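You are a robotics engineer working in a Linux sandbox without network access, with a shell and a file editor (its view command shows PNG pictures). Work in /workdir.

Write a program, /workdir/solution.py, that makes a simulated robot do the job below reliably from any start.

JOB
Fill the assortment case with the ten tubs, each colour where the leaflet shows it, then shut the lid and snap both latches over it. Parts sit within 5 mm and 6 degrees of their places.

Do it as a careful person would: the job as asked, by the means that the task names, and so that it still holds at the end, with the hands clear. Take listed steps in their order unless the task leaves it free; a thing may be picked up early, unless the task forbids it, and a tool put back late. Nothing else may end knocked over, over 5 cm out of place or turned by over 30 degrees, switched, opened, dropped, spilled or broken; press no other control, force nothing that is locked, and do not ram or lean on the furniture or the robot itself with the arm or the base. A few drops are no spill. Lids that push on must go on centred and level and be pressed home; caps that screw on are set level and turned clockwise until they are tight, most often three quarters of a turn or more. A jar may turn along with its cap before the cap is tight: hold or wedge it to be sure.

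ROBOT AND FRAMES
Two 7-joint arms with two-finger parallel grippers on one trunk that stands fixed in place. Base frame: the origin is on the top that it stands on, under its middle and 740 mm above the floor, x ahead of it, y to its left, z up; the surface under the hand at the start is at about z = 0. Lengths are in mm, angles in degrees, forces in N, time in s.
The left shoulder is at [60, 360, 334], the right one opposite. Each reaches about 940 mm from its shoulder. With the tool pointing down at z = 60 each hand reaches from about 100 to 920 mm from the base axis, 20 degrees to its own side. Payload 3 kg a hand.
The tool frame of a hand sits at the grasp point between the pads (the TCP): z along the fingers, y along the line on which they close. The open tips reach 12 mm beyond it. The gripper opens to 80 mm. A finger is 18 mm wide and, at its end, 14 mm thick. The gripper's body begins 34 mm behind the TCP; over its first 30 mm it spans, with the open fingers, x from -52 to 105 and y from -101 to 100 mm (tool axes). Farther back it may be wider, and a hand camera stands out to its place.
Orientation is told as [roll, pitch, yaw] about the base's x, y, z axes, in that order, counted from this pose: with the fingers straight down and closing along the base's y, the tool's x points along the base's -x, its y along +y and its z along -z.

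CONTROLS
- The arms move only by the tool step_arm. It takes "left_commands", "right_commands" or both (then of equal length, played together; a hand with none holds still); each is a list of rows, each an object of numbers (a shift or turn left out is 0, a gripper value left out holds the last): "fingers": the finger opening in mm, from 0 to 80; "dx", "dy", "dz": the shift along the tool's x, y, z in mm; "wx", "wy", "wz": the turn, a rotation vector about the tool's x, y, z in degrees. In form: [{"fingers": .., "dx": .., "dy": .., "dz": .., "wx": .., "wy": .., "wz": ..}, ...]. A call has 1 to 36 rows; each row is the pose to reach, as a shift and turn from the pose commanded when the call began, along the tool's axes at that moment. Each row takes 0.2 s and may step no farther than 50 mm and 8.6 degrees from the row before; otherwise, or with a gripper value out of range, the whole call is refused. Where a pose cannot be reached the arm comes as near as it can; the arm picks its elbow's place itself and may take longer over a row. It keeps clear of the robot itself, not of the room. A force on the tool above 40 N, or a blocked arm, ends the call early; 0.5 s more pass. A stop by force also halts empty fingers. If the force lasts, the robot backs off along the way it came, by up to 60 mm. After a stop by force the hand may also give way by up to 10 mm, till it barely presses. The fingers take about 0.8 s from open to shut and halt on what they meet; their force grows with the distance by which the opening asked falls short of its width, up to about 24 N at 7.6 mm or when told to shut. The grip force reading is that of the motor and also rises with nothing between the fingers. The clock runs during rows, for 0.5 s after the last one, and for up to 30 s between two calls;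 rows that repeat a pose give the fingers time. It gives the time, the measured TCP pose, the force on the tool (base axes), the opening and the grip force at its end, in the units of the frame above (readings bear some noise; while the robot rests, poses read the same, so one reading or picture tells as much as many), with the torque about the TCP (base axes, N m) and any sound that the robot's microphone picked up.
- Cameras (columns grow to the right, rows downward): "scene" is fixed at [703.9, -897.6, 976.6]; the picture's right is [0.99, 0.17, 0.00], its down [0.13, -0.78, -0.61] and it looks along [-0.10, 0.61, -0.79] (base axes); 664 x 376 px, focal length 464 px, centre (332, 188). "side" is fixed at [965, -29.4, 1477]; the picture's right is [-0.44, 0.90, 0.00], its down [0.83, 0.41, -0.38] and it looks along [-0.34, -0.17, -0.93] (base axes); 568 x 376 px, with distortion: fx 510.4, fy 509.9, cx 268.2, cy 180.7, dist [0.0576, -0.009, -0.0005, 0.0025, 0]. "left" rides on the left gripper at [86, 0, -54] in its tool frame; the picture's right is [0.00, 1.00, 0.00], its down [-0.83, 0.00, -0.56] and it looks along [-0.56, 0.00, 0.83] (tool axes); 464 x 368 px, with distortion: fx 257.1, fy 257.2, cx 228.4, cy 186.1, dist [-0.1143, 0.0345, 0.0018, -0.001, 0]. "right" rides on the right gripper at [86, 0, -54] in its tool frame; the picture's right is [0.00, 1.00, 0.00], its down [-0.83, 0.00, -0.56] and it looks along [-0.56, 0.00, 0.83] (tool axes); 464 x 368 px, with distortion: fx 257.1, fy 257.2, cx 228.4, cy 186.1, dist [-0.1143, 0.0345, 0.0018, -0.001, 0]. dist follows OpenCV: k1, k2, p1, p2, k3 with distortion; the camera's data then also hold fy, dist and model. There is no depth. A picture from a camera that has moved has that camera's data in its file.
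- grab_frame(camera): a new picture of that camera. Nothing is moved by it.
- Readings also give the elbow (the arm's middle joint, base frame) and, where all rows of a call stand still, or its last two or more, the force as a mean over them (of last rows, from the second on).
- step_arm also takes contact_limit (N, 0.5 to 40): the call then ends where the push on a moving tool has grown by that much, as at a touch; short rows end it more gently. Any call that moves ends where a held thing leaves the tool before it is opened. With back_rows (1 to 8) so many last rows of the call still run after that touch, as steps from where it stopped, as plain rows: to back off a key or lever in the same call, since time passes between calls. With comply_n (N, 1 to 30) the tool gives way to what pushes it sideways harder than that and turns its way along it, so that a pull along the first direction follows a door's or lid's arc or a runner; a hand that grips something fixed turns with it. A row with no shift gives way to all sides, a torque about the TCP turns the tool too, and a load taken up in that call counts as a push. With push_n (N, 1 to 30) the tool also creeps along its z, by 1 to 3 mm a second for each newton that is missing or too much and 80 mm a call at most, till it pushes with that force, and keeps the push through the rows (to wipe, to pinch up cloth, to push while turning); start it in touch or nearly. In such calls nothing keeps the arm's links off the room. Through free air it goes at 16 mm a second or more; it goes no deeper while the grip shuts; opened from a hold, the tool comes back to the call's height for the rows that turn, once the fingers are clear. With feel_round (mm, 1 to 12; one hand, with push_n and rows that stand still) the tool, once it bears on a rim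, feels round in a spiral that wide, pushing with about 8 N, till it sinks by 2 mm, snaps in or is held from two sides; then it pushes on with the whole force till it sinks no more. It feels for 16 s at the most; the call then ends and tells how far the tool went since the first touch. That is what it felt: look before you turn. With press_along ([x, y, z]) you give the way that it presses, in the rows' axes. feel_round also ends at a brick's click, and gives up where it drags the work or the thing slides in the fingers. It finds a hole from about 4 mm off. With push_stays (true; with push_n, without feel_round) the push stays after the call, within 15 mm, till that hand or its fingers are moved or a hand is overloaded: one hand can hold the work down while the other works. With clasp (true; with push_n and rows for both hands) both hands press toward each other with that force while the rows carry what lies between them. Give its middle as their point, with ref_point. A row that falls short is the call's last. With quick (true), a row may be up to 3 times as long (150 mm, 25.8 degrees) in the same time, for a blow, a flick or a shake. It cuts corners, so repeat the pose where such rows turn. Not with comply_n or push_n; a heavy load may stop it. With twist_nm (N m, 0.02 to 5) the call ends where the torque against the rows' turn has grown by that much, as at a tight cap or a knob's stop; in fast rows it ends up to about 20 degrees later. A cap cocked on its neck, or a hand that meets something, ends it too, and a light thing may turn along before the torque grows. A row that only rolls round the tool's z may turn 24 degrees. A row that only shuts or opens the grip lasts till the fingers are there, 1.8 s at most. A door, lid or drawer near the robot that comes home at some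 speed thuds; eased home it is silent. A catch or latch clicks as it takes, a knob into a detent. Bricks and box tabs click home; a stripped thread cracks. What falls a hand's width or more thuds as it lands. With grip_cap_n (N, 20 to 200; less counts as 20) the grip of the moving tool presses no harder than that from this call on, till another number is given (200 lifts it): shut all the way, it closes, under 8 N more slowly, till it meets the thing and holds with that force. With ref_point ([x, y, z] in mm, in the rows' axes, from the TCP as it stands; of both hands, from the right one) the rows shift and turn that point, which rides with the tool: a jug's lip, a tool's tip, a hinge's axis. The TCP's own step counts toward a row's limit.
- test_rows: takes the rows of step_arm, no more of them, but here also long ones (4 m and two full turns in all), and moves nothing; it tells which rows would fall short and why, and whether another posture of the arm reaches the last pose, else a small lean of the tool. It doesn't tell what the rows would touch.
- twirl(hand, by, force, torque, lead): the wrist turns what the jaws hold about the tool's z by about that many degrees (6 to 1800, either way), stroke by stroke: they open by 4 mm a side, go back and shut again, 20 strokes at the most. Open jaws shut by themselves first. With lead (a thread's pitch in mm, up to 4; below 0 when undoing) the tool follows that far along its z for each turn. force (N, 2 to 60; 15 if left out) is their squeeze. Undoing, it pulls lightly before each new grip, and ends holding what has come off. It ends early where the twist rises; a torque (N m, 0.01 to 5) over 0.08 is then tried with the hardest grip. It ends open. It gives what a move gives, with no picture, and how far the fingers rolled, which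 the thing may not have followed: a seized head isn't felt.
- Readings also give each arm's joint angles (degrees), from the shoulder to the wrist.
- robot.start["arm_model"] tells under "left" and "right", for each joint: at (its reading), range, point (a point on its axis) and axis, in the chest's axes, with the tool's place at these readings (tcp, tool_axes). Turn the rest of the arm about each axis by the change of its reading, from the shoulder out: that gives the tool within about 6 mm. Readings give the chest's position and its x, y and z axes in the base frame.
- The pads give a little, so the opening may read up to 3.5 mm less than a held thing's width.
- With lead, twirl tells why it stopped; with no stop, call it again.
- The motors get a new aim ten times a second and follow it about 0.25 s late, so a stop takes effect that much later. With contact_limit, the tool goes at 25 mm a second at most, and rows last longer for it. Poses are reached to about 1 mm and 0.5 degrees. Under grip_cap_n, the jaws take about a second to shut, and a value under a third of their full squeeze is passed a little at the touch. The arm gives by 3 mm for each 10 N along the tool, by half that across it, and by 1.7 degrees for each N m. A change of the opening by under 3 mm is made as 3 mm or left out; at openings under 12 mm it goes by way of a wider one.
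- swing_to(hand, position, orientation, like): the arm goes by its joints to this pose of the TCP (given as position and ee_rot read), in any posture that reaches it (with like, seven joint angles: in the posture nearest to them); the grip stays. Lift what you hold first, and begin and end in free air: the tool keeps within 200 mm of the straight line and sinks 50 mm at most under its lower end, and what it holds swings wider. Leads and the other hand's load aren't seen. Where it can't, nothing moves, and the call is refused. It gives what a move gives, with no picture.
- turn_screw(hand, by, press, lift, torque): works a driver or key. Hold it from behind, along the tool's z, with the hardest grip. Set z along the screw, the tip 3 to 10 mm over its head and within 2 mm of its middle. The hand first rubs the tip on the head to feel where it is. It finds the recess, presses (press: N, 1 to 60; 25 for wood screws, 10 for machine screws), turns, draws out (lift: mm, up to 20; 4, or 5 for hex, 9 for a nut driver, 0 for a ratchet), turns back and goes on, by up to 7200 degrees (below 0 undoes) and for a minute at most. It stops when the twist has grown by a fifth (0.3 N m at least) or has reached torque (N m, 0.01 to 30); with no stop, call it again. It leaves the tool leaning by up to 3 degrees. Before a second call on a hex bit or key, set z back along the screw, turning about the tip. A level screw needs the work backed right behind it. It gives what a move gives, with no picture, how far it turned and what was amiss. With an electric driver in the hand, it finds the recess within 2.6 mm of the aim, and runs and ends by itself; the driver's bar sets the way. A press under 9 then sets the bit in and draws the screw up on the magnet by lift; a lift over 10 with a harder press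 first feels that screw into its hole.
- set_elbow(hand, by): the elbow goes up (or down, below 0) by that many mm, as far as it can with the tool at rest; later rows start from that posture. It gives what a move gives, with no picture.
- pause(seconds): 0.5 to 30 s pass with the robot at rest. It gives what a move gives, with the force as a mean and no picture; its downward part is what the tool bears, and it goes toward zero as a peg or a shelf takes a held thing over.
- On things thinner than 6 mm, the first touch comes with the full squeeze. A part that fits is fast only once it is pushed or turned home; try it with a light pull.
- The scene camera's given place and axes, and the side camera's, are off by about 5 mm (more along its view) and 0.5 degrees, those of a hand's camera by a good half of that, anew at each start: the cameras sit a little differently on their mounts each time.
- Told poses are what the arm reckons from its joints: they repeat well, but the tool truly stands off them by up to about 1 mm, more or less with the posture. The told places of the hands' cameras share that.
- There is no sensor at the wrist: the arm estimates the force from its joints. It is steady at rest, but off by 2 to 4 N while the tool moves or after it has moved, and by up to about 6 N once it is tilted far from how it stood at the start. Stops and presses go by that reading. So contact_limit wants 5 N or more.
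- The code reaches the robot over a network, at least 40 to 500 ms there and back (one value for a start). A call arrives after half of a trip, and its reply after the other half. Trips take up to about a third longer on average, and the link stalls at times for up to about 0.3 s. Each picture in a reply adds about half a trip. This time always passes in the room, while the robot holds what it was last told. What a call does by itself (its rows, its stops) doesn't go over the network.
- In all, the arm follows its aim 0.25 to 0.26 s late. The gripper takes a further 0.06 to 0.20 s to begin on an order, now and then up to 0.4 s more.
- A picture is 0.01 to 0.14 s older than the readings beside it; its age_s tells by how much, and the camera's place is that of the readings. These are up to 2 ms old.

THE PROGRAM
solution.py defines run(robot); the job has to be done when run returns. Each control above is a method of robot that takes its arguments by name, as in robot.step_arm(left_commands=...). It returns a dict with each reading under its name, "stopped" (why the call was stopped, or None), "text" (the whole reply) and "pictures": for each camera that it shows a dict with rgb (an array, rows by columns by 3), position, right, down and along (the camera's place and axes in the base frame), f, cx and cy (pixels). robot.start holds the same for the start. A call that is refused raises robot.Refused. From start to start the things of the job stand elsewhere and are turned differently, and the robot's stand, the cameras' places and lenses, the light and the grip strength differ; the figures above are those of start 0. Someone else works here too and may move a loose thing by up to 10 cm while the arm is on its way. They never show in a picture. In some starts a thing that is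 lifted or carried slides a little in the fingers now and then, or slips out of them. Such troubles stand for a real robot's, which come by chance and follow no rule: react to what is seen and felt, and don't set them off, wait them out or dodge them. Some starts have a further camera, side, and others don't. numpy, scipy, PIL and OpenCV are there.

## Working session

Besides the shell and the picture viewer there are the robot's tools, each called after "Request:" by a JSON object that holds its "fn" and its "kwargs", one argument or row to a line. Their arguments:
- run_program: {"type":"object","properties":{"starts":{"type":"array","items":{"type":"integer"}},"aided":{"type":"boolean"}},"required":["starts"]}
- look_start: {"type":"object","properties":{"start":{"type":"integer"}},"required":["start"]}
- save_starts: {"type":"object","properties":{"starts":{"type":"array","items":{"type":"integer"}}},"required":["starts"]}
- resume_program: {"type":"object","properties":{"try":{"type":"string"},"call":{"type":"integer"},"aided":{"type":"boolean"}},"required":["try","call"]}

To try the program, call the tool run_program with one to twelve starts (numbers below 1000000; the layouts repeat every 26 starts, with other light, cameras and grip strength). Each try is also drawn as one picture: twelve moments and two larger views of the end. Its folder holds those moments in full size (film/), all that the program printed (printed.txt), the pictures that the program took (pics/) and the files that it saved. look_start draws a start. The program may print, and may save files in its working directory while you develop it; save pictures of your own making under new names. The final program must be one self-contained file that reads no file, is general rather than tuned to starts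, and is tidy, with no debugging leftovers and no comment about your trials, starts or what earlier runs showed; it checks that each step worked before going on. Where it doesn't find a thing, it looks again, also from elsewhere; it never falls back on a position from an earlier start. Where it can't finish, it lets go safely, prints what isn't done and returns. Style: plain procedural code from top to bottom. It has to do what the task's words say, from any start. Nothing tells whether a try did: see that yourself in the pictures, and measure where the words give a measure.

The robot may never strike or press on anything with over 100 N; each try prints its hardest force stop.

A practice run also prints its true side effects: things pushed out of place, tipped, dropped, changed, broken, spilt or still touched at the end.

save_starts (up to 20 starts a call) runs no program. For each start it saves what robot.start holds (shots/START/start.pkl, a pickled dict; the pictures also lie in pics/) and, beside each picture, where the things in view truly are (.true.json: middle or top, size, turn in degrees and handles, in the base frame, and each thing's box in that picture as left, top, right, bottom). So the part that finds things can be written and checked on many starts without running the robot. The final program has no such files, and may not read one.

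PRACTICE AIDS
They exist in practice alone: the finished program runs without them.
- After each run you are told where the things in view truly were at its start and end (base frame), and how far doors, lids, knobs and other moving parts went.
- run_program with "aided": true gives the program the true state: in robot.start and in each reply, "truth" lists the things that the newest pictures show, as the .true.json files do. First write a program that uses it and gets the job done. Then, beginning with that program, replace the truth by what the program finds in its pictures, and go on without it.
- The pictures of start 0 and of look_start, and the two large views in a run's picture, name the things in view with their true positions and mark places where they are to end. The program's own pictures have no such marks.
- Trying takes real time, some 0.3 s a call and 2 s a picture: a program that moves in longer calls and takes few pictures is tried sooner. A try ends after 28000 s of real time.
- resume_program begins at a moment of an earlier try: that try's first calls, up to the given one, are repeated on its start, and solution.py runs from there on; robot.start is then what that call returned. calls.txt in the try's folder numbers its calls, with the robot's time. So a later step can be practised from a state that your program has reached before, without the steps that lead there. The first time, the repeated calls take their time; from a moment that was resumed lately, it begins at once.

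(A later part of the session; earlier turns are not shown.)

Request:
{"fn": "run_program", "kwargs": {
  "starts": [324,325,326,327,328,329,330,331,332,333,334,335]
}}

```text
start 324: the program ran to its end; ended at 855 s after 450 calls; force stops 0; side effects: none; picture: runs/058_start324/film.png
truly, at the start (base frame, mm): assortment case middle [490.0, -174.0, 26.0], turned 90.0 degrees; red tub middle [611.0, -313.0, 22.0], turned -167.0 degrees; yellow tub middle [578.0, -517.0, 34.0], turned 75.0 degrees; yellow tub middle [532.0, 181.0, 34.0], turned -132.0 degrees; green tub middle [477.0, -330.0, 28.0], turned 90.0 degrees; white tub middle [440.0, 138.0, 34.0], turned -37.0 degrees; orange tub middle [510.0, -609.0, 22.0], turned -11.0 degrees; blue tub middle [452.0, -462.0, 34.0], turned -23.0 degrees; green tub middle [580.0, 14.0, 34.0], turned -138.0 degrees; blue tub middle [493.0, 16.0, 34.0], turned 18.0 degrees; red tub middle [557.0, 88.0, 34.0], turned 96.0 degrees; right case latch middle [565.0, -99.0, 35.0], turned to 65.0 degrees (shut 0.0, open 65.0); right tub board middle [510.0, 83.0, 6.0], turned 96.0 degrees; case lid middle [406.0, -174.0, 113.0], turned to 108.0 degrees (shut 0.0, open 108.0); assortment leaflet middle [224.0, 53.0, 133.0], turned 77.0 degrees; left tub board middle [520.0, -450.0, 6.0], turned 90.0 degrees
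truly, at the end (base frame, mm): assortment case middle [487.0, -174.0, 26.0], turned 90.0 degrees; red tub middle [512.0, -277.0, 28.0], turned 90.0 degrees; yellow tub middle [513.0, -237.0, 28.0], turned 90.0 degrees; yellow tub middle [513.0, -194.0, 28.0], turned -90.0 degrees; green tub middle [457.0, -154.0, 28.0], turned 90.0 degrees; white tub middle [511.0, -92.0, 28.0], turned -90.0 degrees; orange tub middle [456.0, -257.0, 28.0], turned 90.0 degrees; blue tub middle [457.0, -196.0, 28.0], turned 90.0 degrees; green tub middle [513.0, -153.0, 28.0], turned -90.0 degrees; blue tub middle [456.0, -114.0, 28.0], turned -90.0 degrees; red tub middle [456.0, -71.0, 28.0], turned 90.0 degrees; blue cloth middle [514.0, 532.0, 20.0], its own corners [[509.0, 412.0, 1.0], [471.0, 524.0, 3.0], [592.0, 590.0, 1.0], [570.0, 465.0, 1.0]], 29% lying open; left tub board middle [520.0, -450.0, 6.0], turned 90.0 degrees
truly, parts that move: right case latch turns from 0 (shut) to 65 (open) degrees: 65 at the start, 0 to 65 on the way, 0 at the end; case lid turns from 0 (shut) to 108 (open) degrees: 108 at the start, -0 to 108 on the way, -0 at the end; left case latch turns from 0 (shut) to 65 (open) degrees: 65 at the start, -0 to 65 on the way, -0 at the end
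Done: ten tubs seated, the lid shut and both latches snapped.

start 325: the program ran to its end; ended at 653 s after 443 calls; force stops 1, the hardest at 40 N; side effects: none; picture: runs/058_start325/film.png
truly, at the start (base frame, mm): assortment case middle [469.0, -180.0, 26.0], turned 100.0 degrees; red tub middle [433.0, -396.0, 34.0], turned -136.0 degrees; yellow tub middle [518.0, -450.0, 34.0], turned 90.0 degrees; yellow tub middle [519.0, 194.0, 34.0], turned 50.0 degrees; green tub middle [503.0, -364.0, 34.0], turned 4.0 degrees; white tub middle [381.0, 131.0, 34.0], turned -49.0 degrees; orange tub middle [460.0, -596.0, 22.0], turned -165.0 degrees; blue tub middle [432.0, -479.0, 34.0], turned -170.0 degrees; green tub middle [518.0, 28.0, 34.0], turned 90.0 degrees; blue tub middle [419.0, 3.0, 34.0], turned 173.0 degrees; red tub middle [518.0, 100.0, 34.0], turned 90.0 degrees; left tub board middle [470.0, -450.0, 6.0], turned 90.0 degrees; right case latch middle [529.0, -93.0, 35.0], turned to 65.0 degrees (shut 0.0, open 65.0); case lid middle [386.0, -195.0, 113.0], turned to 108.0 degrees (shut 0.0, open 108.0); right tub board middle [470.0, 100.0, 6.0], turned 90.0 degrees; left case latch middle [556.0, -240.0, 35.0], turned to 65.0 degrees (shut 0.0, open 65.0)
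truly, at the end (base frame, mm): assortment case middle [467.0, -180.0, 26.0], turned 99.0 degrees; red tub middle [509.0, -278.0, 28.0], turned -80.0 degrees; yellow tub middle [502.0, -238.0, 28.0], turned 99.0 degrees; yellow tub middle [496.0, -196.0, 28.0], turned 99.0 degrees; green tub middle [432.0, -165.0, 28.0], turned 100.0 degrees; white tub middle [479.0, -94.0, 28.0], turned -81.0 degrees; orange tub middle [450.0, -266.0, 28.0], turned 100.0 degrees; blue tub middle [441.0, -204.0, 28.0], turned -80.0 degrees; green tub middle [489.0, -156.0, 28.0], turned 98.0 degrees; blue tub middle [427.0, -123.0, 28.0], turned 100.0 degrees; red tub middle [420.0, -83.0, 28.0], turned 99.0 degrees; blue cloth middle [464.0, 532.0, 20.0], its own corners [[459.0, 412.0, 1.0], [421.0, 524.0, 3.0], [542.0, 590.0, 1.0], [520.0, 465.0, 1.0]], 29% lying open; left tub board middle [470.0, -450.0, 6.0], turned 90.0 degrees
truly, parts that move: right case latch turns from 0 (shut) to 65 (open) degrees: 65 at the start, -0 to 65 on the way, -0 at the end; case lid turns from 0 (shut) to 108 (open) degrees: 108 at the start, -0 to 108 on the way, -0 at the end; left case latch turns from 0 (shut) to 65 (open) degrees: 65 at the start, -0 to 65 on the way, -0 at the end
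Done: ten tubs seated, the lid shut and both latches snapped.

start 326: the program ran to its end; ended at 923 s after 556 calls; force stops 0; side effects: none; picture: runs/058_start326/film.png
truly, at the start (base frame, mm): assortment case middle [433.0, -234.0, 26.0], turned 86.0 degrees; red tub middle [554.0, -353.0, 22.0], turned -71.0 degrees; yellow tub middle [502.0, -513.0, 34.0], turned 93.0 degrees; yellow tub middle [488.0, 171.0, 30.0], turned -173.0 degrees; green tub middle [485.0, -457.0, 34.0], turned -96.0 degrees; white tub middle [383.0, 86.0, 34.0], turned 49.0 degrees; orange tub middle [422.0, -545.0, 34.0], turned 90.0 degrees; blue tub middle [523.0, -643.0, 22.0], turned -156.0 degrees; green tub middle [518.0, -22.0, 34.0], turned 90.0 degrees; blue tub middle [423.0, -72.0, 27.0], turned -91.0 degrees; red tub middle [478.0, 49.0, 34.0], turned -126.0 degrees; right case latch middle [513.0, -164.0, 35.0], turned to 65.0 degrees (shut 0.0, open 65.0); left tub board middle [470.0, -500.0, 6.0], turned 90.0 degrees; right tub board middle [470.0, 50.0, 6.0], turned 90.0 degrees; case lid middle [349.0, -228.0, 113.0], turned to 108.0 degrees (shut 0.0, open 108.0); left case latch middle [503.0, -313.0, 35.0], turned to 65.0 degrees (shut 0.0, open 65.0)
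truly, at the end (base frame, mm): assortment case middle [434.0, -234.0, 26.0], turned 86.0 degrees; red tub middle [453.0, -338.0, 28.0], turned -94.0 degrees; yellow tub middle [455.0, -298.0, 28.0], turned -94.0 degrees; yellow tub middle [459.0, -255.0, 28.0], turned -93.0 degrees; green tub middle [405.0, -212.0, 28.0], turned -92.0 degrees; white tub middle [465.0, -153.0, 28.0], turned 87.0 degrees; orange tub middle [398.0, -314.0, 28.0], turned 86.0 degrees; blue tub middle [402.0, -253.0, 28.0], turned -95.0 degrees; green tub middle [461.0, -215.0, 28.0], turned 87.0 degrees; blue tub middle [408.0, -169.0, 28.0], turned -93.0 degrees; red tub middle [410.0, -128.0, 28.0], turned -94.0 degrees; blue cloth middle [464.0, 482.0, 20.0], its own corners [[459.0, 362.0, 1.0], [421.0, 474.0, 3.0], [542.0, 540.0, 1.0], [520.0, 415.0, 1.0]], 29% lying open; left tub board middle [470.0, -500.0, 6.0], turned 90.0 degrees
truly, parts that move: right case latch turns from 0 (shut) to 65 (open) degrees: 65 at the start, 0 to 65 on the way, 0 at the end; case lid turns from 0 (shut) to 108 (open) degrees: 108 at the start, -0 to 108 on the way, -0 at the end; left case latch turns from 0 (shut) to 65 (open) degrees: 65 at the start, -0 to 65 on the way, -0 at the end
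Done: ten tubs seated, the lid shut and both latches snapped.

start 327: the program ran to its end; ended at 714 s after 453 calls; force stops 1, the hardest at 45 N; side effects: none; picture: runs/058_start327/film.png
truly, at the start (base frame, mm): assortment case middle [506.0, -167.0, 26.0], turned 15.0 degrees; red tub middle [469.0, -383.0, 34.0], turned 93.0 degrees; yellow tub middle [548.0, -421.0, 34.0], turned 133.0 degrees; yellow tub middle [543.0, 197.0, 34.0], turned 67.0 degrees; green tub middle [614.0, -305.0, 19.0], turned 70.0 degrees; white tub middle [443.0, 135.0, 34.0], turned 86.0 degrees; orange tub middle [458.0, -540.0, 34.0], turned -17.0 degrees; blue tub middle [588.0, -521.0, 34.0], turned -74.0 degrees; green tub middle [580.0, 30.0, 34.0], turned 101.0 degrees; blue tub middle [492.0, 41.0, 34.0], turned 7.0 degrees; red tub middle [567.0, 101.0, 34.0], turned 101.0 degrees; case lid middle [484.0, -86.0, 113.0], turned to 108.0 degrees (shut 0.0, open 108.0); left tub board middle [520.0, -453.0, 6.0], turned 93.0 degrees; right tub board middle [519.0, 92.0, 6.0], turned 101.0 degrees; right case latch middle [598.0, -220.0, 35.0], turned to 65.0 degrees (shut 0.0, open 65.0); left case latch middle [453.0, -259.0, 35.0], turned to 65.0 degrees (shut 0.0, open 65.0)
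truly, at the end (base frame, mm): assortment case middle [505.0, -165.0, 26.0], turned 15.0 degrees; red tub middle [413.0, -216.0, 28.0], turned 16.0 degrees; yellow tub middle [453.0, -206.0, 28.0], turned -165.0 degrees; yellow tub middle [492.0, -195.0, 28.0], turned 16.0 degrees; green tub middle [532.0, -184.0, 28.0], turned -165.0 degrees; white tub middle [591.0, -167.0, 28.0], turned 16.0 degrees; orange tub middle [418.0, -158.0, 28.0], turned -165.0 degrees; blue tub middle [478.0, -141.0, 28.0], turned 15.0 degrees; green tub middle [518.0, -130.0, 28.0], turned 15.0 degrees; blue tub middle [557.0, -119.0, 28.0], turned -165.0 degrees; red tub middle [597.0, -108.0, 28.0], turned 16.0 degrees; blue cloth middle [514.0, 532.0, 20.0], its own corners [[509.0, 412.0, 1.0], [471.0, 524.0, 3.0], [592.0, 590.0, 1.0], [570.0, 465.0, 1.0]], 29% lying open; left tub board middle [520.0, -453.0, 6.0], turned 93.0 degrees
truly, parts that move: case lid turns from 0 (shut) to 108 (open) degrees: 108 at the start, -0 to 108 on the way, -0 at the end; right case latch turns from 0 (shut) to 65 (open) degrees: 65 at the start, -0 to 65 on the way, -0 at the end; left case latch turns from 0 (shut) to 65 (open) degrees: 65 at the start, -0 to 65 on the way, -0 at the end
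Done: ten tubs seated, the lid shut and both latches snapped.

start 328: the program ran to its end; ended at 752 s after 435 calls; force stops 2, the hardest at 58 N; side effects: none; picture: runs/058_start328/film.png
truly, at the start (base frame, mm): assortment case middle [459.0, -211.0, 26.0], turned 168.0 degrees; red tub middle [558.0, -370.0, 22.0], turned -99.0 degrees; yellow tub middle [459.0, -645.0, 22.0], turned -110.0 degrees; yellow tub middle [518.0, 122.0, 34.0], turned 90.0 degrees; green tub middle [518.0, -428.0, 34.0], turned 90.0 degrees; white tub middle [393.0, 119.0, 34.0], turned 44.0 degrees; orange tub middle [439.0, -465.0, 34.0], turned -84.0 degrees; blue tub middle [526.0, -545.0, 34.0], turned 148.0 degrees; green tub middle [522.0, -44.0, 34.0], turned -110.0 degrees; blue tub middle [412.0, -3.0, 34.0], turned 90.0 degrees; red tub middle [518.0, 50.0, 34.0], turned 90.0 degrees; case lid middle [441.0, -293.0, 113.0], turned to 108.0 degrees (shut 0.0, open 108.0); left case latch middle [549.0, -153.0, 35.0], turned to 65.0 degrees (shut 0.0, open 65.0); left tub board middle [470.0, -500.0, 6.0], turned 90.0 degrees; right case latch middle [402.0, -121.0, 35.0], turned to 65.0 degrees (shut 0.0, open 65.0); right tub board middle [470.0, 50.0, 6.0], turned 90.0 degrees
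truly, at the end (base frame, mm): assortment case middle [460.0, -211.0, 26.0], turned 167.0 degrees; red tub middle [566.0, -209.0, 28.0], turned -13.0 degrees; yellow tub middle [525.0, -201.0, 28.0], turned 168.0 degrees; yellow tub middle [485.0, -191.0, 28.0], turned 167.0 degrees; green tub middle [432.0, -237.0, 28.0], turned 168.0 degrees; white tub middle [386.0, -168.0, 28.0], turned -13.0 degrees; orange tub middle [533.0, -260.0, 28.0], turned -13.0 degrees; blue tub middle [472.0, -245.0, 28.0], turned 168.0 degrees; green tub middle [446.0, -183.0, 28.0], turned -12.0 degrees; blue tub middle [392.0, -229.0, 28.0], turned 168.0 degrees; red tub middle [353.0, -219.0, 28.0], turned 167.0 degrees; blue cloth middle [464.0, 482.0, 20.0], its own corners [[459.0, 362.0, 1.0], [421.0, 474.0, 3.0], [542.0, 540.0, 1.0], [520.0, 415.0, 1.0]], 29% lying open; left tub board middle [470.0, -500.0, 6.0], turned 90.0 degrees
truly, parts that move: case lid turns from 0 (shut) to 108 (open) degrees: 108 at the start, -0 to 108 on the way, -0 at the end; left case latch turns from 0 (shut) to 65 (open) degrees: 65 at the start, -0 to 65 on the way, -0 at the end; right case latch turns from 0 (shut) to 65 (open) degrees: 65 at the start, -0 to 65 on the way, -0 at the end
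Done: ten tubs seated, the lid shut and both latches snapped.

start 329: the program ran to its end; ended at 815 s after 480 calls; force stops 1, the hardest at 40 N; side effects: none; picture: runs/058_start329/film.png
truly, at the start (base frame, mm): assortment case middle [498.0, -145.0, 26.0], turned 1.0 degrees; red tub middle [476.0, -338.0, 34.0], turned 85.0 degrees; yellow tub middle [556.0, -510.0, 34.0], turned -119.0 degrees; yellow tub middle [500.0, 191.0, 34.0], turned 30.0 degrees; green tub middle [615.0, -290.0, 28.0], turned 163.0 degrees; white tub middle [431.0, 107.0, 34.0], turned 5.0 degrees; orange tub middle [450.0, -480.0, 34.0], turned 146.0 degrees; blue tub middle [565.0, -618.0, 22.0], turned -63.0 degrees; green tub middle [563.0, 43.0, 34.0], turned 94.0 degrees; blue tub middle [468.0, 37.0, 34.0], turned 94.0 degrees; red tub middle [559.0, 115.0, 34.0], turned 94.0 degrees; case lid middle [497.0, -60.0, 113.0], turned to 108.0 degrees (shut 0.0, open 108.0); right tub board middle [511.0, 112.0, 6.0], turned 94.0 degrees; right case latch middle [574.0, -219.0, 35.0], turned to 65.0 degrees (shut 0.0, open 65.0); left case latch middle [424.0, -220.0, 35.0], turned to 65.0 degrees (shut 0.0, open 65.0); left tub board middle [518.0, -413.0, 6.0], turned 85.0 degrees
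truly, at the end (base frame, mm): assortment case middle [498.0, -144.0, 26.0], turned 0.0 degrees; red tub middle [396.0, -171.0, 28.0], turned -180.0 degrees; yellow tub middle [478.0, -170.0, 28.0], turned -1.0 degrees; yellow tub middle [437.0, -170.0, 28.0], turned 0.0 degrees; green tub middle [519.0, -170.0, 28.0], turned 180.0 degrees; white tub middle [581.0, -170.0, 28.0], turned 0.0 degrees; orange tub middle [415.0, -115.0, 28.0], turned -180.0 degrees; blue tub middle [560.0, -113.0, 28.0], turned 0.0 degrees; green tub middle [519.0, -114.0, 28.0], turned 180.0 degrees; blue tub middle [478.0, -115.0, 28.0], turned 179.0 degrees; red tub middle [601.0, -113.0, 28.0], turned -180.0 degrees; blue cloth middle [514.0, 532.0, 20.0], its own corners [[509.0, 412.0, 1.0], [471.0, 524.0, 3.0], [592.0, 590.0, 1.0], [570.0, 465.0, 1.0]], 29% lying open
truly, parts that move: case lid turns from 0 (shut) to 108 (open) degrees: 108 at the start, -0 to 108 on the way, -0 at the end; right case latch turns from 0 (shut) to 65 (open) degrees: 65 at the start, -0 to 65 on the way, -0 at the end; left case latch turns from 0 (shut) to 65 (open) degrees: 65 at the start, -0 to 65 on the way, -0 at the end
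Done: ten tubs seated, the lid shut and both latches snapped.

start 330: the program ran to its end; ended at 668 s after 444 calls; force stops 0; side effects: none; picture: runs/058_start330/film.png
truly, at the start (base frame, mm): assortment case middle [494.0, -174.0, 26.0], turned 91.0 degrees; red tub middle [464.0, -368.0, 34.0], turned 90.0 degrees; yellow tub middle [560.0, -440.0, 34.0], turned 90.0 degrees; yellow tub middle [553.0, 194.0, 34.0], turned 126.0 degrees; green tub middle [560.0, -368.0, 34.0], turned 90.0 degrees; white tub middle [453.0, 180.0, 34.0], turned 134.0 degrees; orange tub middle [451.0, -454.0, 34.0], turned -169.0 degrees; blue tub middle [569.0, -577.0, 22.0], turned -167.0 degrees; green tub middle [568.0, 28.0, 34.0], turned 90.0 degrees; blue tub middle [477.0, 9.0, 34.0], turned 55.0 degrees; red tub middle [568.0, 100.0, 34.0], turned 90.0 degrees; case lid middle [409.0, -175.0, 113.0], turned to 108.0 degrees (shut 0.0, open 108.0); left tub board middle [512.0, -440.0, 6.0], turned 90.0 degrees; right case latch middle [568.0, -97.0, 35.0], turned to 65.0 degrees (shut 0.0, open 65.0); right tub board middle [520.0, 100.0, 6.0], turned 90.0 degrees; assortment leaflet middle [259.0, 113.0, 133.0], turned 94.0 degrees
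truly, at the end (base frame, mm): assortment case middle [491.0, -174.0, 26.0], turned 91.0 degrees; red tub middle [517.0, -277.0, 28.0], turned 91.0 degrees; yellow tub middle [517.0, -237.0, 28.0], turned 91.0 degrees; yellow tub middle [517.0, -195.0, 28.0], turned 90.0 degrees; green tub middle [459.0, -153.0, 28.0], turned 91.0 degrees; white tub middle [513.0, -91.0, 28.0], turned 91.0 degrees; orange tub middle [462.0, -257.0, 28.0], turned 91.0 degrees; blue tub middle [461.0, -196.0, 28.0], turned -90.0 degrees; green tub middle [516.0, -154.0, 28.0], turned 90.0 degrees; blue tub middle [459.0, -112.0, 28.0], turned 91.0 degrees; red tub middle [458.0, -71.0, 28.0], turned 91.0 degrees; blue cloth middle [514.0, 532.0, 20.0], its own corners [[509.0, 412.0, 1.0], [471.0, 524.0, 3.0], [592.0, 590.0, 1.0], [570.0, 465.0, 1.0]], 29% lying open; left tub board middle [512.0, -440.0, 6.0], turned 90.0 degrees
truly, parts that move: case lid turns from 0 (shut) to 108 (open) degrees: 108 at the start, -0 to 108 on the way, -0 at the end; right case latch turns from 0 (shut) to 65 (open) degrees: 65 at the start, 0 to 65 on the way, 0 at the end; left case latch turns from 0 (shut) to 65 (open) degrees: 65 at the start, -0 to 65 on the way, -0 at the end
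Done: ten tubs seated, the lid shut and both latches snapped.

start 331: the program ran to its end; ended at 940 s after 669 calls; force stops 0; side effects: none; picture: runs/058_start331/film.png
truly, at the start (base frame, mm): assortment case middle [483.0, -228.0, 26.0], turned -47.0 degrees; red tub middle [493.0, -451.0, 34.0], turned 127.0 degrees; yellow tub middle [577.0, -522.0, 34.0], turned -107.0 degrees; yellow tub middle [561.0, 158.0, 34.0], turned 120.0 degrees; green tub middle [568.0, -428.0, 34.0], turned 90.0 degrees; white tub middle [473.0, 97.0, 34.0], turned 92.0 degrees; orange tub middle [465.0, -621.0, 31.0], turned -52.0 degrees; blue tub middle [558.0, -596.0, 34.0], turned 36.0 degrees; green tub middle [572.0, -17.0, 34.0], turned 92.0 degrees; blue tub middle [493.0, -31.0, 34.0], turned 119.0 degrees; red tub middle [545.0, 61.0, 34.0], turned -92.0 degrees; case lid middle [544.0, -170.0, 113.0], turned to 108.0 degrees (shut 0.0, open 108.0); right case latch middle [480.0, -334.0, 35.0], turned to 65.0 degrees (shut 0.0, open 65.0); left tub board middle [520.0, -500.0, 6.0], turned 90.0 degrees; left case latch middle [377.0, -225.0, 35.0], turned to 65.0 degrees (shut 0.0, open 65.0); right tub board middle [522.0, 54.0, 6.0], turned 92.0 degrees
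truly, at the end (base frame, mm): assortment case middle [484.0, -227.0, 26.0], turned -47.0 degrees; red tub middle [577.0, -281.0, 28.0], turned -46.0 degrees; yellow tub middle [451.0, -230.0, 28.0], turned -47.0 degrees; yellow tub middle [424.0, -198.0, 28.0], turned 134.0 degrees; green tub middle [480.0, -259.0, 28.0], turned 133.0 degrees; white tub middle [521.0, -305.0, 28.0], turned 133.0 degrees; orange tub middle [450.0, -145.0, 28.0], turned -47.0 degrees; blue tub middle [549.0, -252.0, 28.0], turned -47.0 degrees; green tub middle [520.0, -220.0, 28.0], turned 134.0 degrees; blue tub middle [491.0, -190.0, 28.0], turned -47.0 degrees; red tub middle [395.0, -169.0, 28.0], turned -48.0 degrees; blue cloth middle [515.0, 482.0, 20.0], its own corners [[509.0, 362.0, 1.0], [471.0, 474.0, 3.0], [592.0, 540.0, 1.0], [571.0, 415.0, 1.0]], 29% lying open; left tub board middle [520.0, -500.0, 6.0], turned 90.0 degrees
truly, parts that move: case lid turns from 0 (shut) to 108 (open) degrees: 108 at the start, -0 to 108 on the way, -0 at the end; right case latch turns from 0 (shut) to 65 (open) degrees: 65 at the start, 0 to 65 on the way, 0 at the end; left case latch turns from 0 (shut) to 65 (open) degrees: 65 at the start, -0 to 65 on the way, -0 at the end
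Done: ten tubs seated, the lid shut and both latches snapped.

start 332: the program ran to its end; ended at 621 s after 400 calls; force stops 0; side effects: none; picture: runs/058_start332/film.png
truly, at the start (base frame, mm): assortment case middle [522.0, -154.0, 26.0], turned 93.0 degrees; red tub middle [483.0, -352.0, 34.0], turned 7.0 degrees; yellow tub middle [568.0, -450.0, 34.0], turned 90.0 degrees; yellow tub middle [563.0, 202.0, 34.0], turned -141.0 degrees; green tub middle [609.0, -361.0, 34.0], turned -16.0 degrees; white tub middle [462.0, 108.0, 34.0], turned 159.0 degrees; orange tub middle [453.0, -454.0, 34.0], turned 92.0 degrees; blue tub middle [501.0, -593.0, 22.0], turned 41.0 degrees; green tub middle [568.0, 28.0, 34.0], turned 90.0 degrees; blue tub middle [480.0, 20.0, 34.0], turned -96.0 degrees; red tub middle [568.0, 100.0, 34.0], turned 90.0 degrees; right tub board middle [520.0, 100.0, 6.0], turned 90.0 degrees; right case latch middle [593.0, -74.0, 35.0], turned to 65.0 degrees (shut 0.0, open 65.0); case lid middle [438.0, -159.0, 113.0], turned to 108.0 degrees (shut 0.0, open 108.0); left tub board middle [520.0, -450.0, 6.0], turned 90.0 degrees; assortment leaflet middle [257.0, 68.0, 133.0], turned 90.0 degrees
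truly, at the end (base frame, mm): assortment case middle [519.0, -154.0, 26.0], turned 93.0 degrees; red tub middle [550.0, -255.0, 28.0], turned 93.0 degrees; yellow tub middle [548.0, -214.0, 28.0], turned 94.0 degrees; yellow tub middle [546.0, -174.0, 28.0], turned -87.0 degrees; green tub middle [544.0, -132.0, 28.0], turned -87.0 degrees; white tub middle [540.0, -71.0, 28.0], turned 93.0 degrees; orange tub middle [494.0, -237.0, 28.0], turned 93.0 degrees; blue tub middle [490.0, -176.0, 28.0], turned 94.0 degrees; green tub middle [489.0, -136.0, 28.0], turned 93.0 degrees; blue tub middle [485.0, -94.0, 28.0], turned -87.0 degrees; red tub middle [482.0, -52.0, 28.0], turned 93.0 degrees; blue cloth middle [514.0, 532.0, 20.0], its own corners [[509.0, 412.0, 1.0], [471.0, 524.0, 3.0], [592.0, 590.0, 1.0], [570.0, 465.0, 1.0]], 29% lying open; left tub board middle [520.0, -450.0, 6.0], turned 90.0 degrees
truly, parts that move: right case latch turns from 0 (shut) to 65 (open) degrees: 65 at the start, -0 to 65 on the way, -0 at the end; case lid turns from 0 (shut) to 108 (open) degrees: 108 at the start, -0 to 108 on the way, -0 at the end; left case latch turns from 0 (shut) to 65 (open) degrees: 65 at the start, -0 to 65 on the way, -0 at the end
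Done: ten tubs seated, the lid shut and both latches snapped.

start 333: the program ran to its end; ended at 689 s after 408 calls; force stops 0; side effects: none; picture: runs/058_start333/film.png
truly, at the start (base frame, mm): assortment case middle [490.0, -175.0, 26.0], turned 90.0 degrees; red tub middle [467.0, -361.0, 34.0], turned 118.0 degrees; yellow tub middle [485.0, -601.0, 22.0], turned -100.0 degrees; yellow tub middle [565.0, 170.0, 34.0], turned 92.0 degrees; green tub middle [567.0, -350.0, 34.0], turned -56.0 degrees; white tub middle [441.0, 160.0, 34.0], turned -27.0 degrees; orange tub middle [480.0, -480.0, 34.0], turned 173.0 degrees; blue tub middle [558.0, -589.0, 22.0], turned -94.0 degrees; green tub middle [585.0, 3.0, 34.0], turned 114.0 degrees; blue tub middle [481.0, 50.0, 34.0], turned 51.0 degrees; red tub middle [568.0, 98.0, 34.0], turned 92.0 degrees; case lid middle [406.0, -175.0, 113.0], turned to 108.0 degrees (shut 0.0, open 108.0); right case latch middle [565.0, -100.0, 35.0], turned to 65.0 degrees (shut 0.0, open 65.0); left case latch middle [565.0, -250.0, 35.0], turned to 65.0 degrees (shut 0.0, open 65.0); right tub board middle [520.0, 96.0, 6.0], turned 92.0 degrees; left tub board middle [520.0, -450.0, 6.0], turned 90.0 degrees
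truly, at the end (base frame, mm): assortment case middle [488.0, -175.0, 26.0], turned 89.0 degrees; red tub middle [512.0, -278.0, 28.0], turned 90.0 degrees; yellow tub middle [513.0, -237.0, 28.0], turned -90.0 degrees; yellow tub middle [514.0, -197.0, 28.0], turned 90.0 degrees; green tub middle [458.0, -152.0, 28.0], turned -90.0 degrees; white tub middle [514.0, -94.0, 28.0], turned -92.0 degrees; orange tub middle [457.0, -256.0, 28.0], turned 90.0 degrees; blue tub middle [457.0, -193.0, 28.0], turned -90.0 degrees; green tub middle [513.0, -155.0, 28.0], turned 89.0 degrees; blue tub middle [457.0, -112.0, 28.0], turned 90.0 degrees; red tub middle [458.0, -71.0, 28.0], turned 89.0 degrees; blue cloth middle [514.0, 532.0, 20.0], its own corners [[509.0, 412.0, 1.0], [471.0, 524.0, 3.0], [592.0, 590.0, 1.0], [570.0, 465.0, 1.0]], 29% lying open; left tub board middle [520.0, -450.0, 6.0], turned 90.0 degrees
truly, parts that move: case lid turns from 0 (shut) to 108 (open) degrees: 108 at the start, -0 to 108 on the way, -0 at the end; right case latch turns from 0 (shut) to 65 (open) degrees: 65 at the start, 0 to 65 on the way, 0 at the end; left case latch turns from 0 (shut) to 65 (open) degrees: 65 at the start, -0 to 65 on the way, -0 at the end
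Done: ten tubs seated, the lid shut and both latches snapped.

start 334: the program ran to its end; ended at 953 s after 531 calls; force stops 0; side effects: none; picture: runs/058_start334/film.png
truly, at the start (base frame, mm): assortment case middle [526.0, -166.0, 26.0], turned 90.0 degrees; red tub middle [472.0, -378.0, 34.0], turned 90.0 degrees; yellow tub middle [579.0, -598.0, 22.0], turned -84.0 degrees; yellow tub middle [568.0, 172.0, 34.0], turned 90.0 degrees; green tub middle [653.0, -458.0, 19.0], turned -14.0 degrees; white tub middle [455.0, 117.0, 34.0], turned 117.0 degrees; orange tub middle [472.0, -509.0, 34.0], turned -156.0 degrees; blue tub middle [568.0, -522.0, 34.0], turned 90.0 degrees; green tub middle [608.0, 15.0, 34.0], turned -157.0 degrees; blue tub middle [490.0, 256.0, 19.0], turned -111.0 degrees; red tub middle [568.0, 100.0, 34.0], turned 90.0 degrees; left tub board middle [520.0, -450.0, 6.0], turned 90.0 degrees; right case latch middle [601.0, -92.0, 35.0], turned to 65.0 degrees (shut 0.0, open 65.0); right tub board middle [520.0, 100.0, 6.0], turned 90.0 degrees; case lid middle [441.0, -166.0, 113.0], turned to 108.0 degrees (shut 0.0, open 108.0); left case latch middle [601.0, -242.0, 35.0], turned to 65.0 degrees (shut 0.0, open 65.0)
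truly, at the end (base frame, mm): assortment case middle [525.0, -166.0, 26.0], turned 90.0 degrees; red tub middle [549.0, -269.0, 28.0], turned -90.0 degrees; yellow tub middle [550.0, -228.0, 28.0], turned -90.0 degrees; yellow tub middle [550.0, -187.0, 28.0], turned 89.0 degrees; green tub middle [551.0, -147.0, 28.0], turned -90.0 degrees; white tub middle [550.0, -84.0, 28.0], turned 90.0 degrees; orange tub middle [493.0, -248.0, 28.0], turned 90.0 degrees; blue tub middle [494.0, -185.0, 28.0], turned 89.0 degrees; green tub middle [494.0, -145.0, 28.0], turned 90.0 degrees; blue tub middle [493.0, -104.0, 28.0], turned -90.0 degrees; red tub middle [493.0, -63.0, 28.0], turned 90.0 degrees; blue cloth middle [514.0, 532.0, 20.0], its own corners [[509.0, 412.0, 1.0], [471.0, 524.0, 3.0], [592.0, 590.0, 1.0], [570.0, 465.0, 1.0]], 29% lying open; left tub board middle [520.0, -450.0, 6.0], turned 90.0 degrees
truly, parts that move: right case latch turns from 0 (shut) to 65 (open) degrees: 65 at the start, -0 to 65 on the way, -0 at the end; case lid turns from 0 (shut) to 108 (open) degrees: 108 at the start, -0 to 108 on the way, -0 at the end; left case latch turns from 0 (shut) to 65 (open) degrees: 65 at the start, 0 to 65 on the way, -0 at the end
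Done: ten tubs seated, the lid shut and both latches snapped.

start 335: the program ran to its end; ended at 679 s after 433 calls; force stops 1, the hardest at 40 N; side effects: none; picture: runs/058_start335/film.png
truly, at the start (base frame, mm): assortment case middle [502.0, -179.0, 26.0], turned 78.0 degrees; red tub middle [476.0, -384.0, 34.0], turned 85.0 degrees; yellow tub middle [565.0, -465.0, 34.0], turned 85.0 degrees; yellow tub middle [568.0, 172.0, 34.0], turned 90.0 degrees; green tub middle [552.0, -384.0, 34.0], turned 55.0 degrees; white tub middle [463.0, 200.0, 34.0], turned -85.0 degrees; orange tub middle [465.0, -500.0, 34.0], turned 85.0 degrees; blue tub middle [453.0, -592.0, 27.0], turned -134.0 degrees; green tub middle [609.0, 15.0, 34.0], turned 89.0 degrees; blue tub middle [472.0, 56.0, 34.0], turned -110.0 degrees; red tub middle [568.0, 100.0, 34.0], turned 90.0 degrees; case lid middle [420.0, -161.0, 113.0], turned to 108.0 degrees (shut 0.0, open 108.0); right case latch middle [592.0, -122.0, 35.0], turned to 65.0 degrees (shut 0.0, open 65.0); right tub board middle [520.0, 100.0, 6.0], turned 90.0 degrees; left tub board middle [517.0, -460.0, 6.0], turned 85.0 degrees; left case latch middle [559.0, -269.0, 35.0], turned to 65.0 degrees (shut 0.0, open 65.0)
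truly, at the end (base frame, mm): assortment case middle [501.0, -180.0, 26.0], turned 78.0 degrees; red tub middle [504.0, -287.0, 28.0], turned 78.0 degrees; yellow tub middle [512.0, -245.0, 28.0], turned 76.0 degrees; yellow tub middle [522.0, -205.0, 28.0], turned 78.0 degrees; green tub middle [531.0, -166.0, 28.0], turned 78.0 degrees; white tub middle [544.0, -105.0, 28.0], turned -102.0 degrees; orange tub middle [453.0, -254.0, 28.0], turned 78.0 degrees; blue tub middle [467.0, -192.0, 28.0], turned 78.0 degrees; green tub middle [476.0, -153.0, 28.0], turned 78.0 degrees; blue tub middle [485.0, -112.0, 28.0], turned -102.0 degrees; red tub middle [494.0, -72.0, 28.0], turned 78.0 degrees; blue cloth middle [514.0, 532.0, 20.0], its own corners [[509.0, 412.0, 1.0], [471.0, 524.0, 3.0], [592.0, 590.0, 1.0], [570.0, 465.0, 1.0]], 29% lying open; left tub board middle [517.0, -460.0, 6.0], turned 85.0 degrees
truly, parts that move: case lid turns from 0 (shut) to 108 (open) degrees: 108 at the start, -0 to 108 on the way, -0 at the end; right case latch turns from 0 (shut) to 65 (open) degrees: 65 at the start, 0 to 65 on the way, 0 at the end; left case latch turns from 0 (shut) to 65 (open) degrees: 65 at the start, -0 to 65 on the way, -0 at the end
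Done: ten tubs seated, the lid shut and both latches snapped.
```

View /workdir/runs/058_start328/film.png

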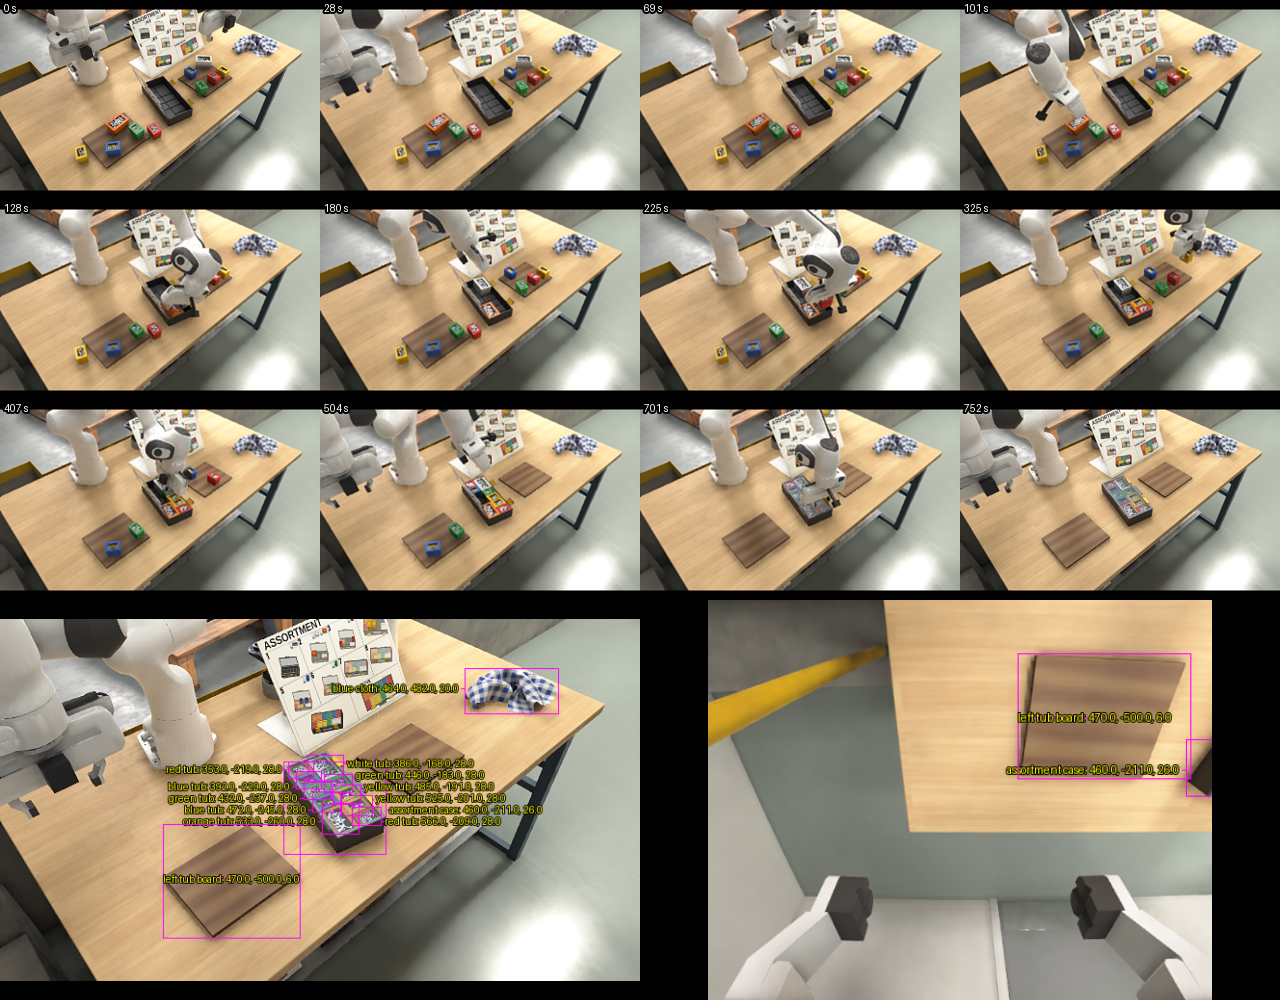

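```bash
cd /workdir; ls runs/058_start328; head -5 runs/058_start328/calls.txt; for s in 324 325 326 327 328 329 330 331 332 333 334 335; do echo == $s; grep -n -i -E "force|thud|left the|slip|crack|block" runs/058_start$s/calls.txt | cut -c1-260 | head -8; done
```

```text
calls.txt
film
film.png
pics
printed.txt
solution.py
1 1.2 s step_arm
2 2.8 s step_arm
3 3.0 s test_rows
4 7.8 s step_arm
5 8.0 s test_rows
== 324
== 325
== 326
== 327
== 328
== 329
== 330
== 331
== 332
== 333
== 334
== 335
```

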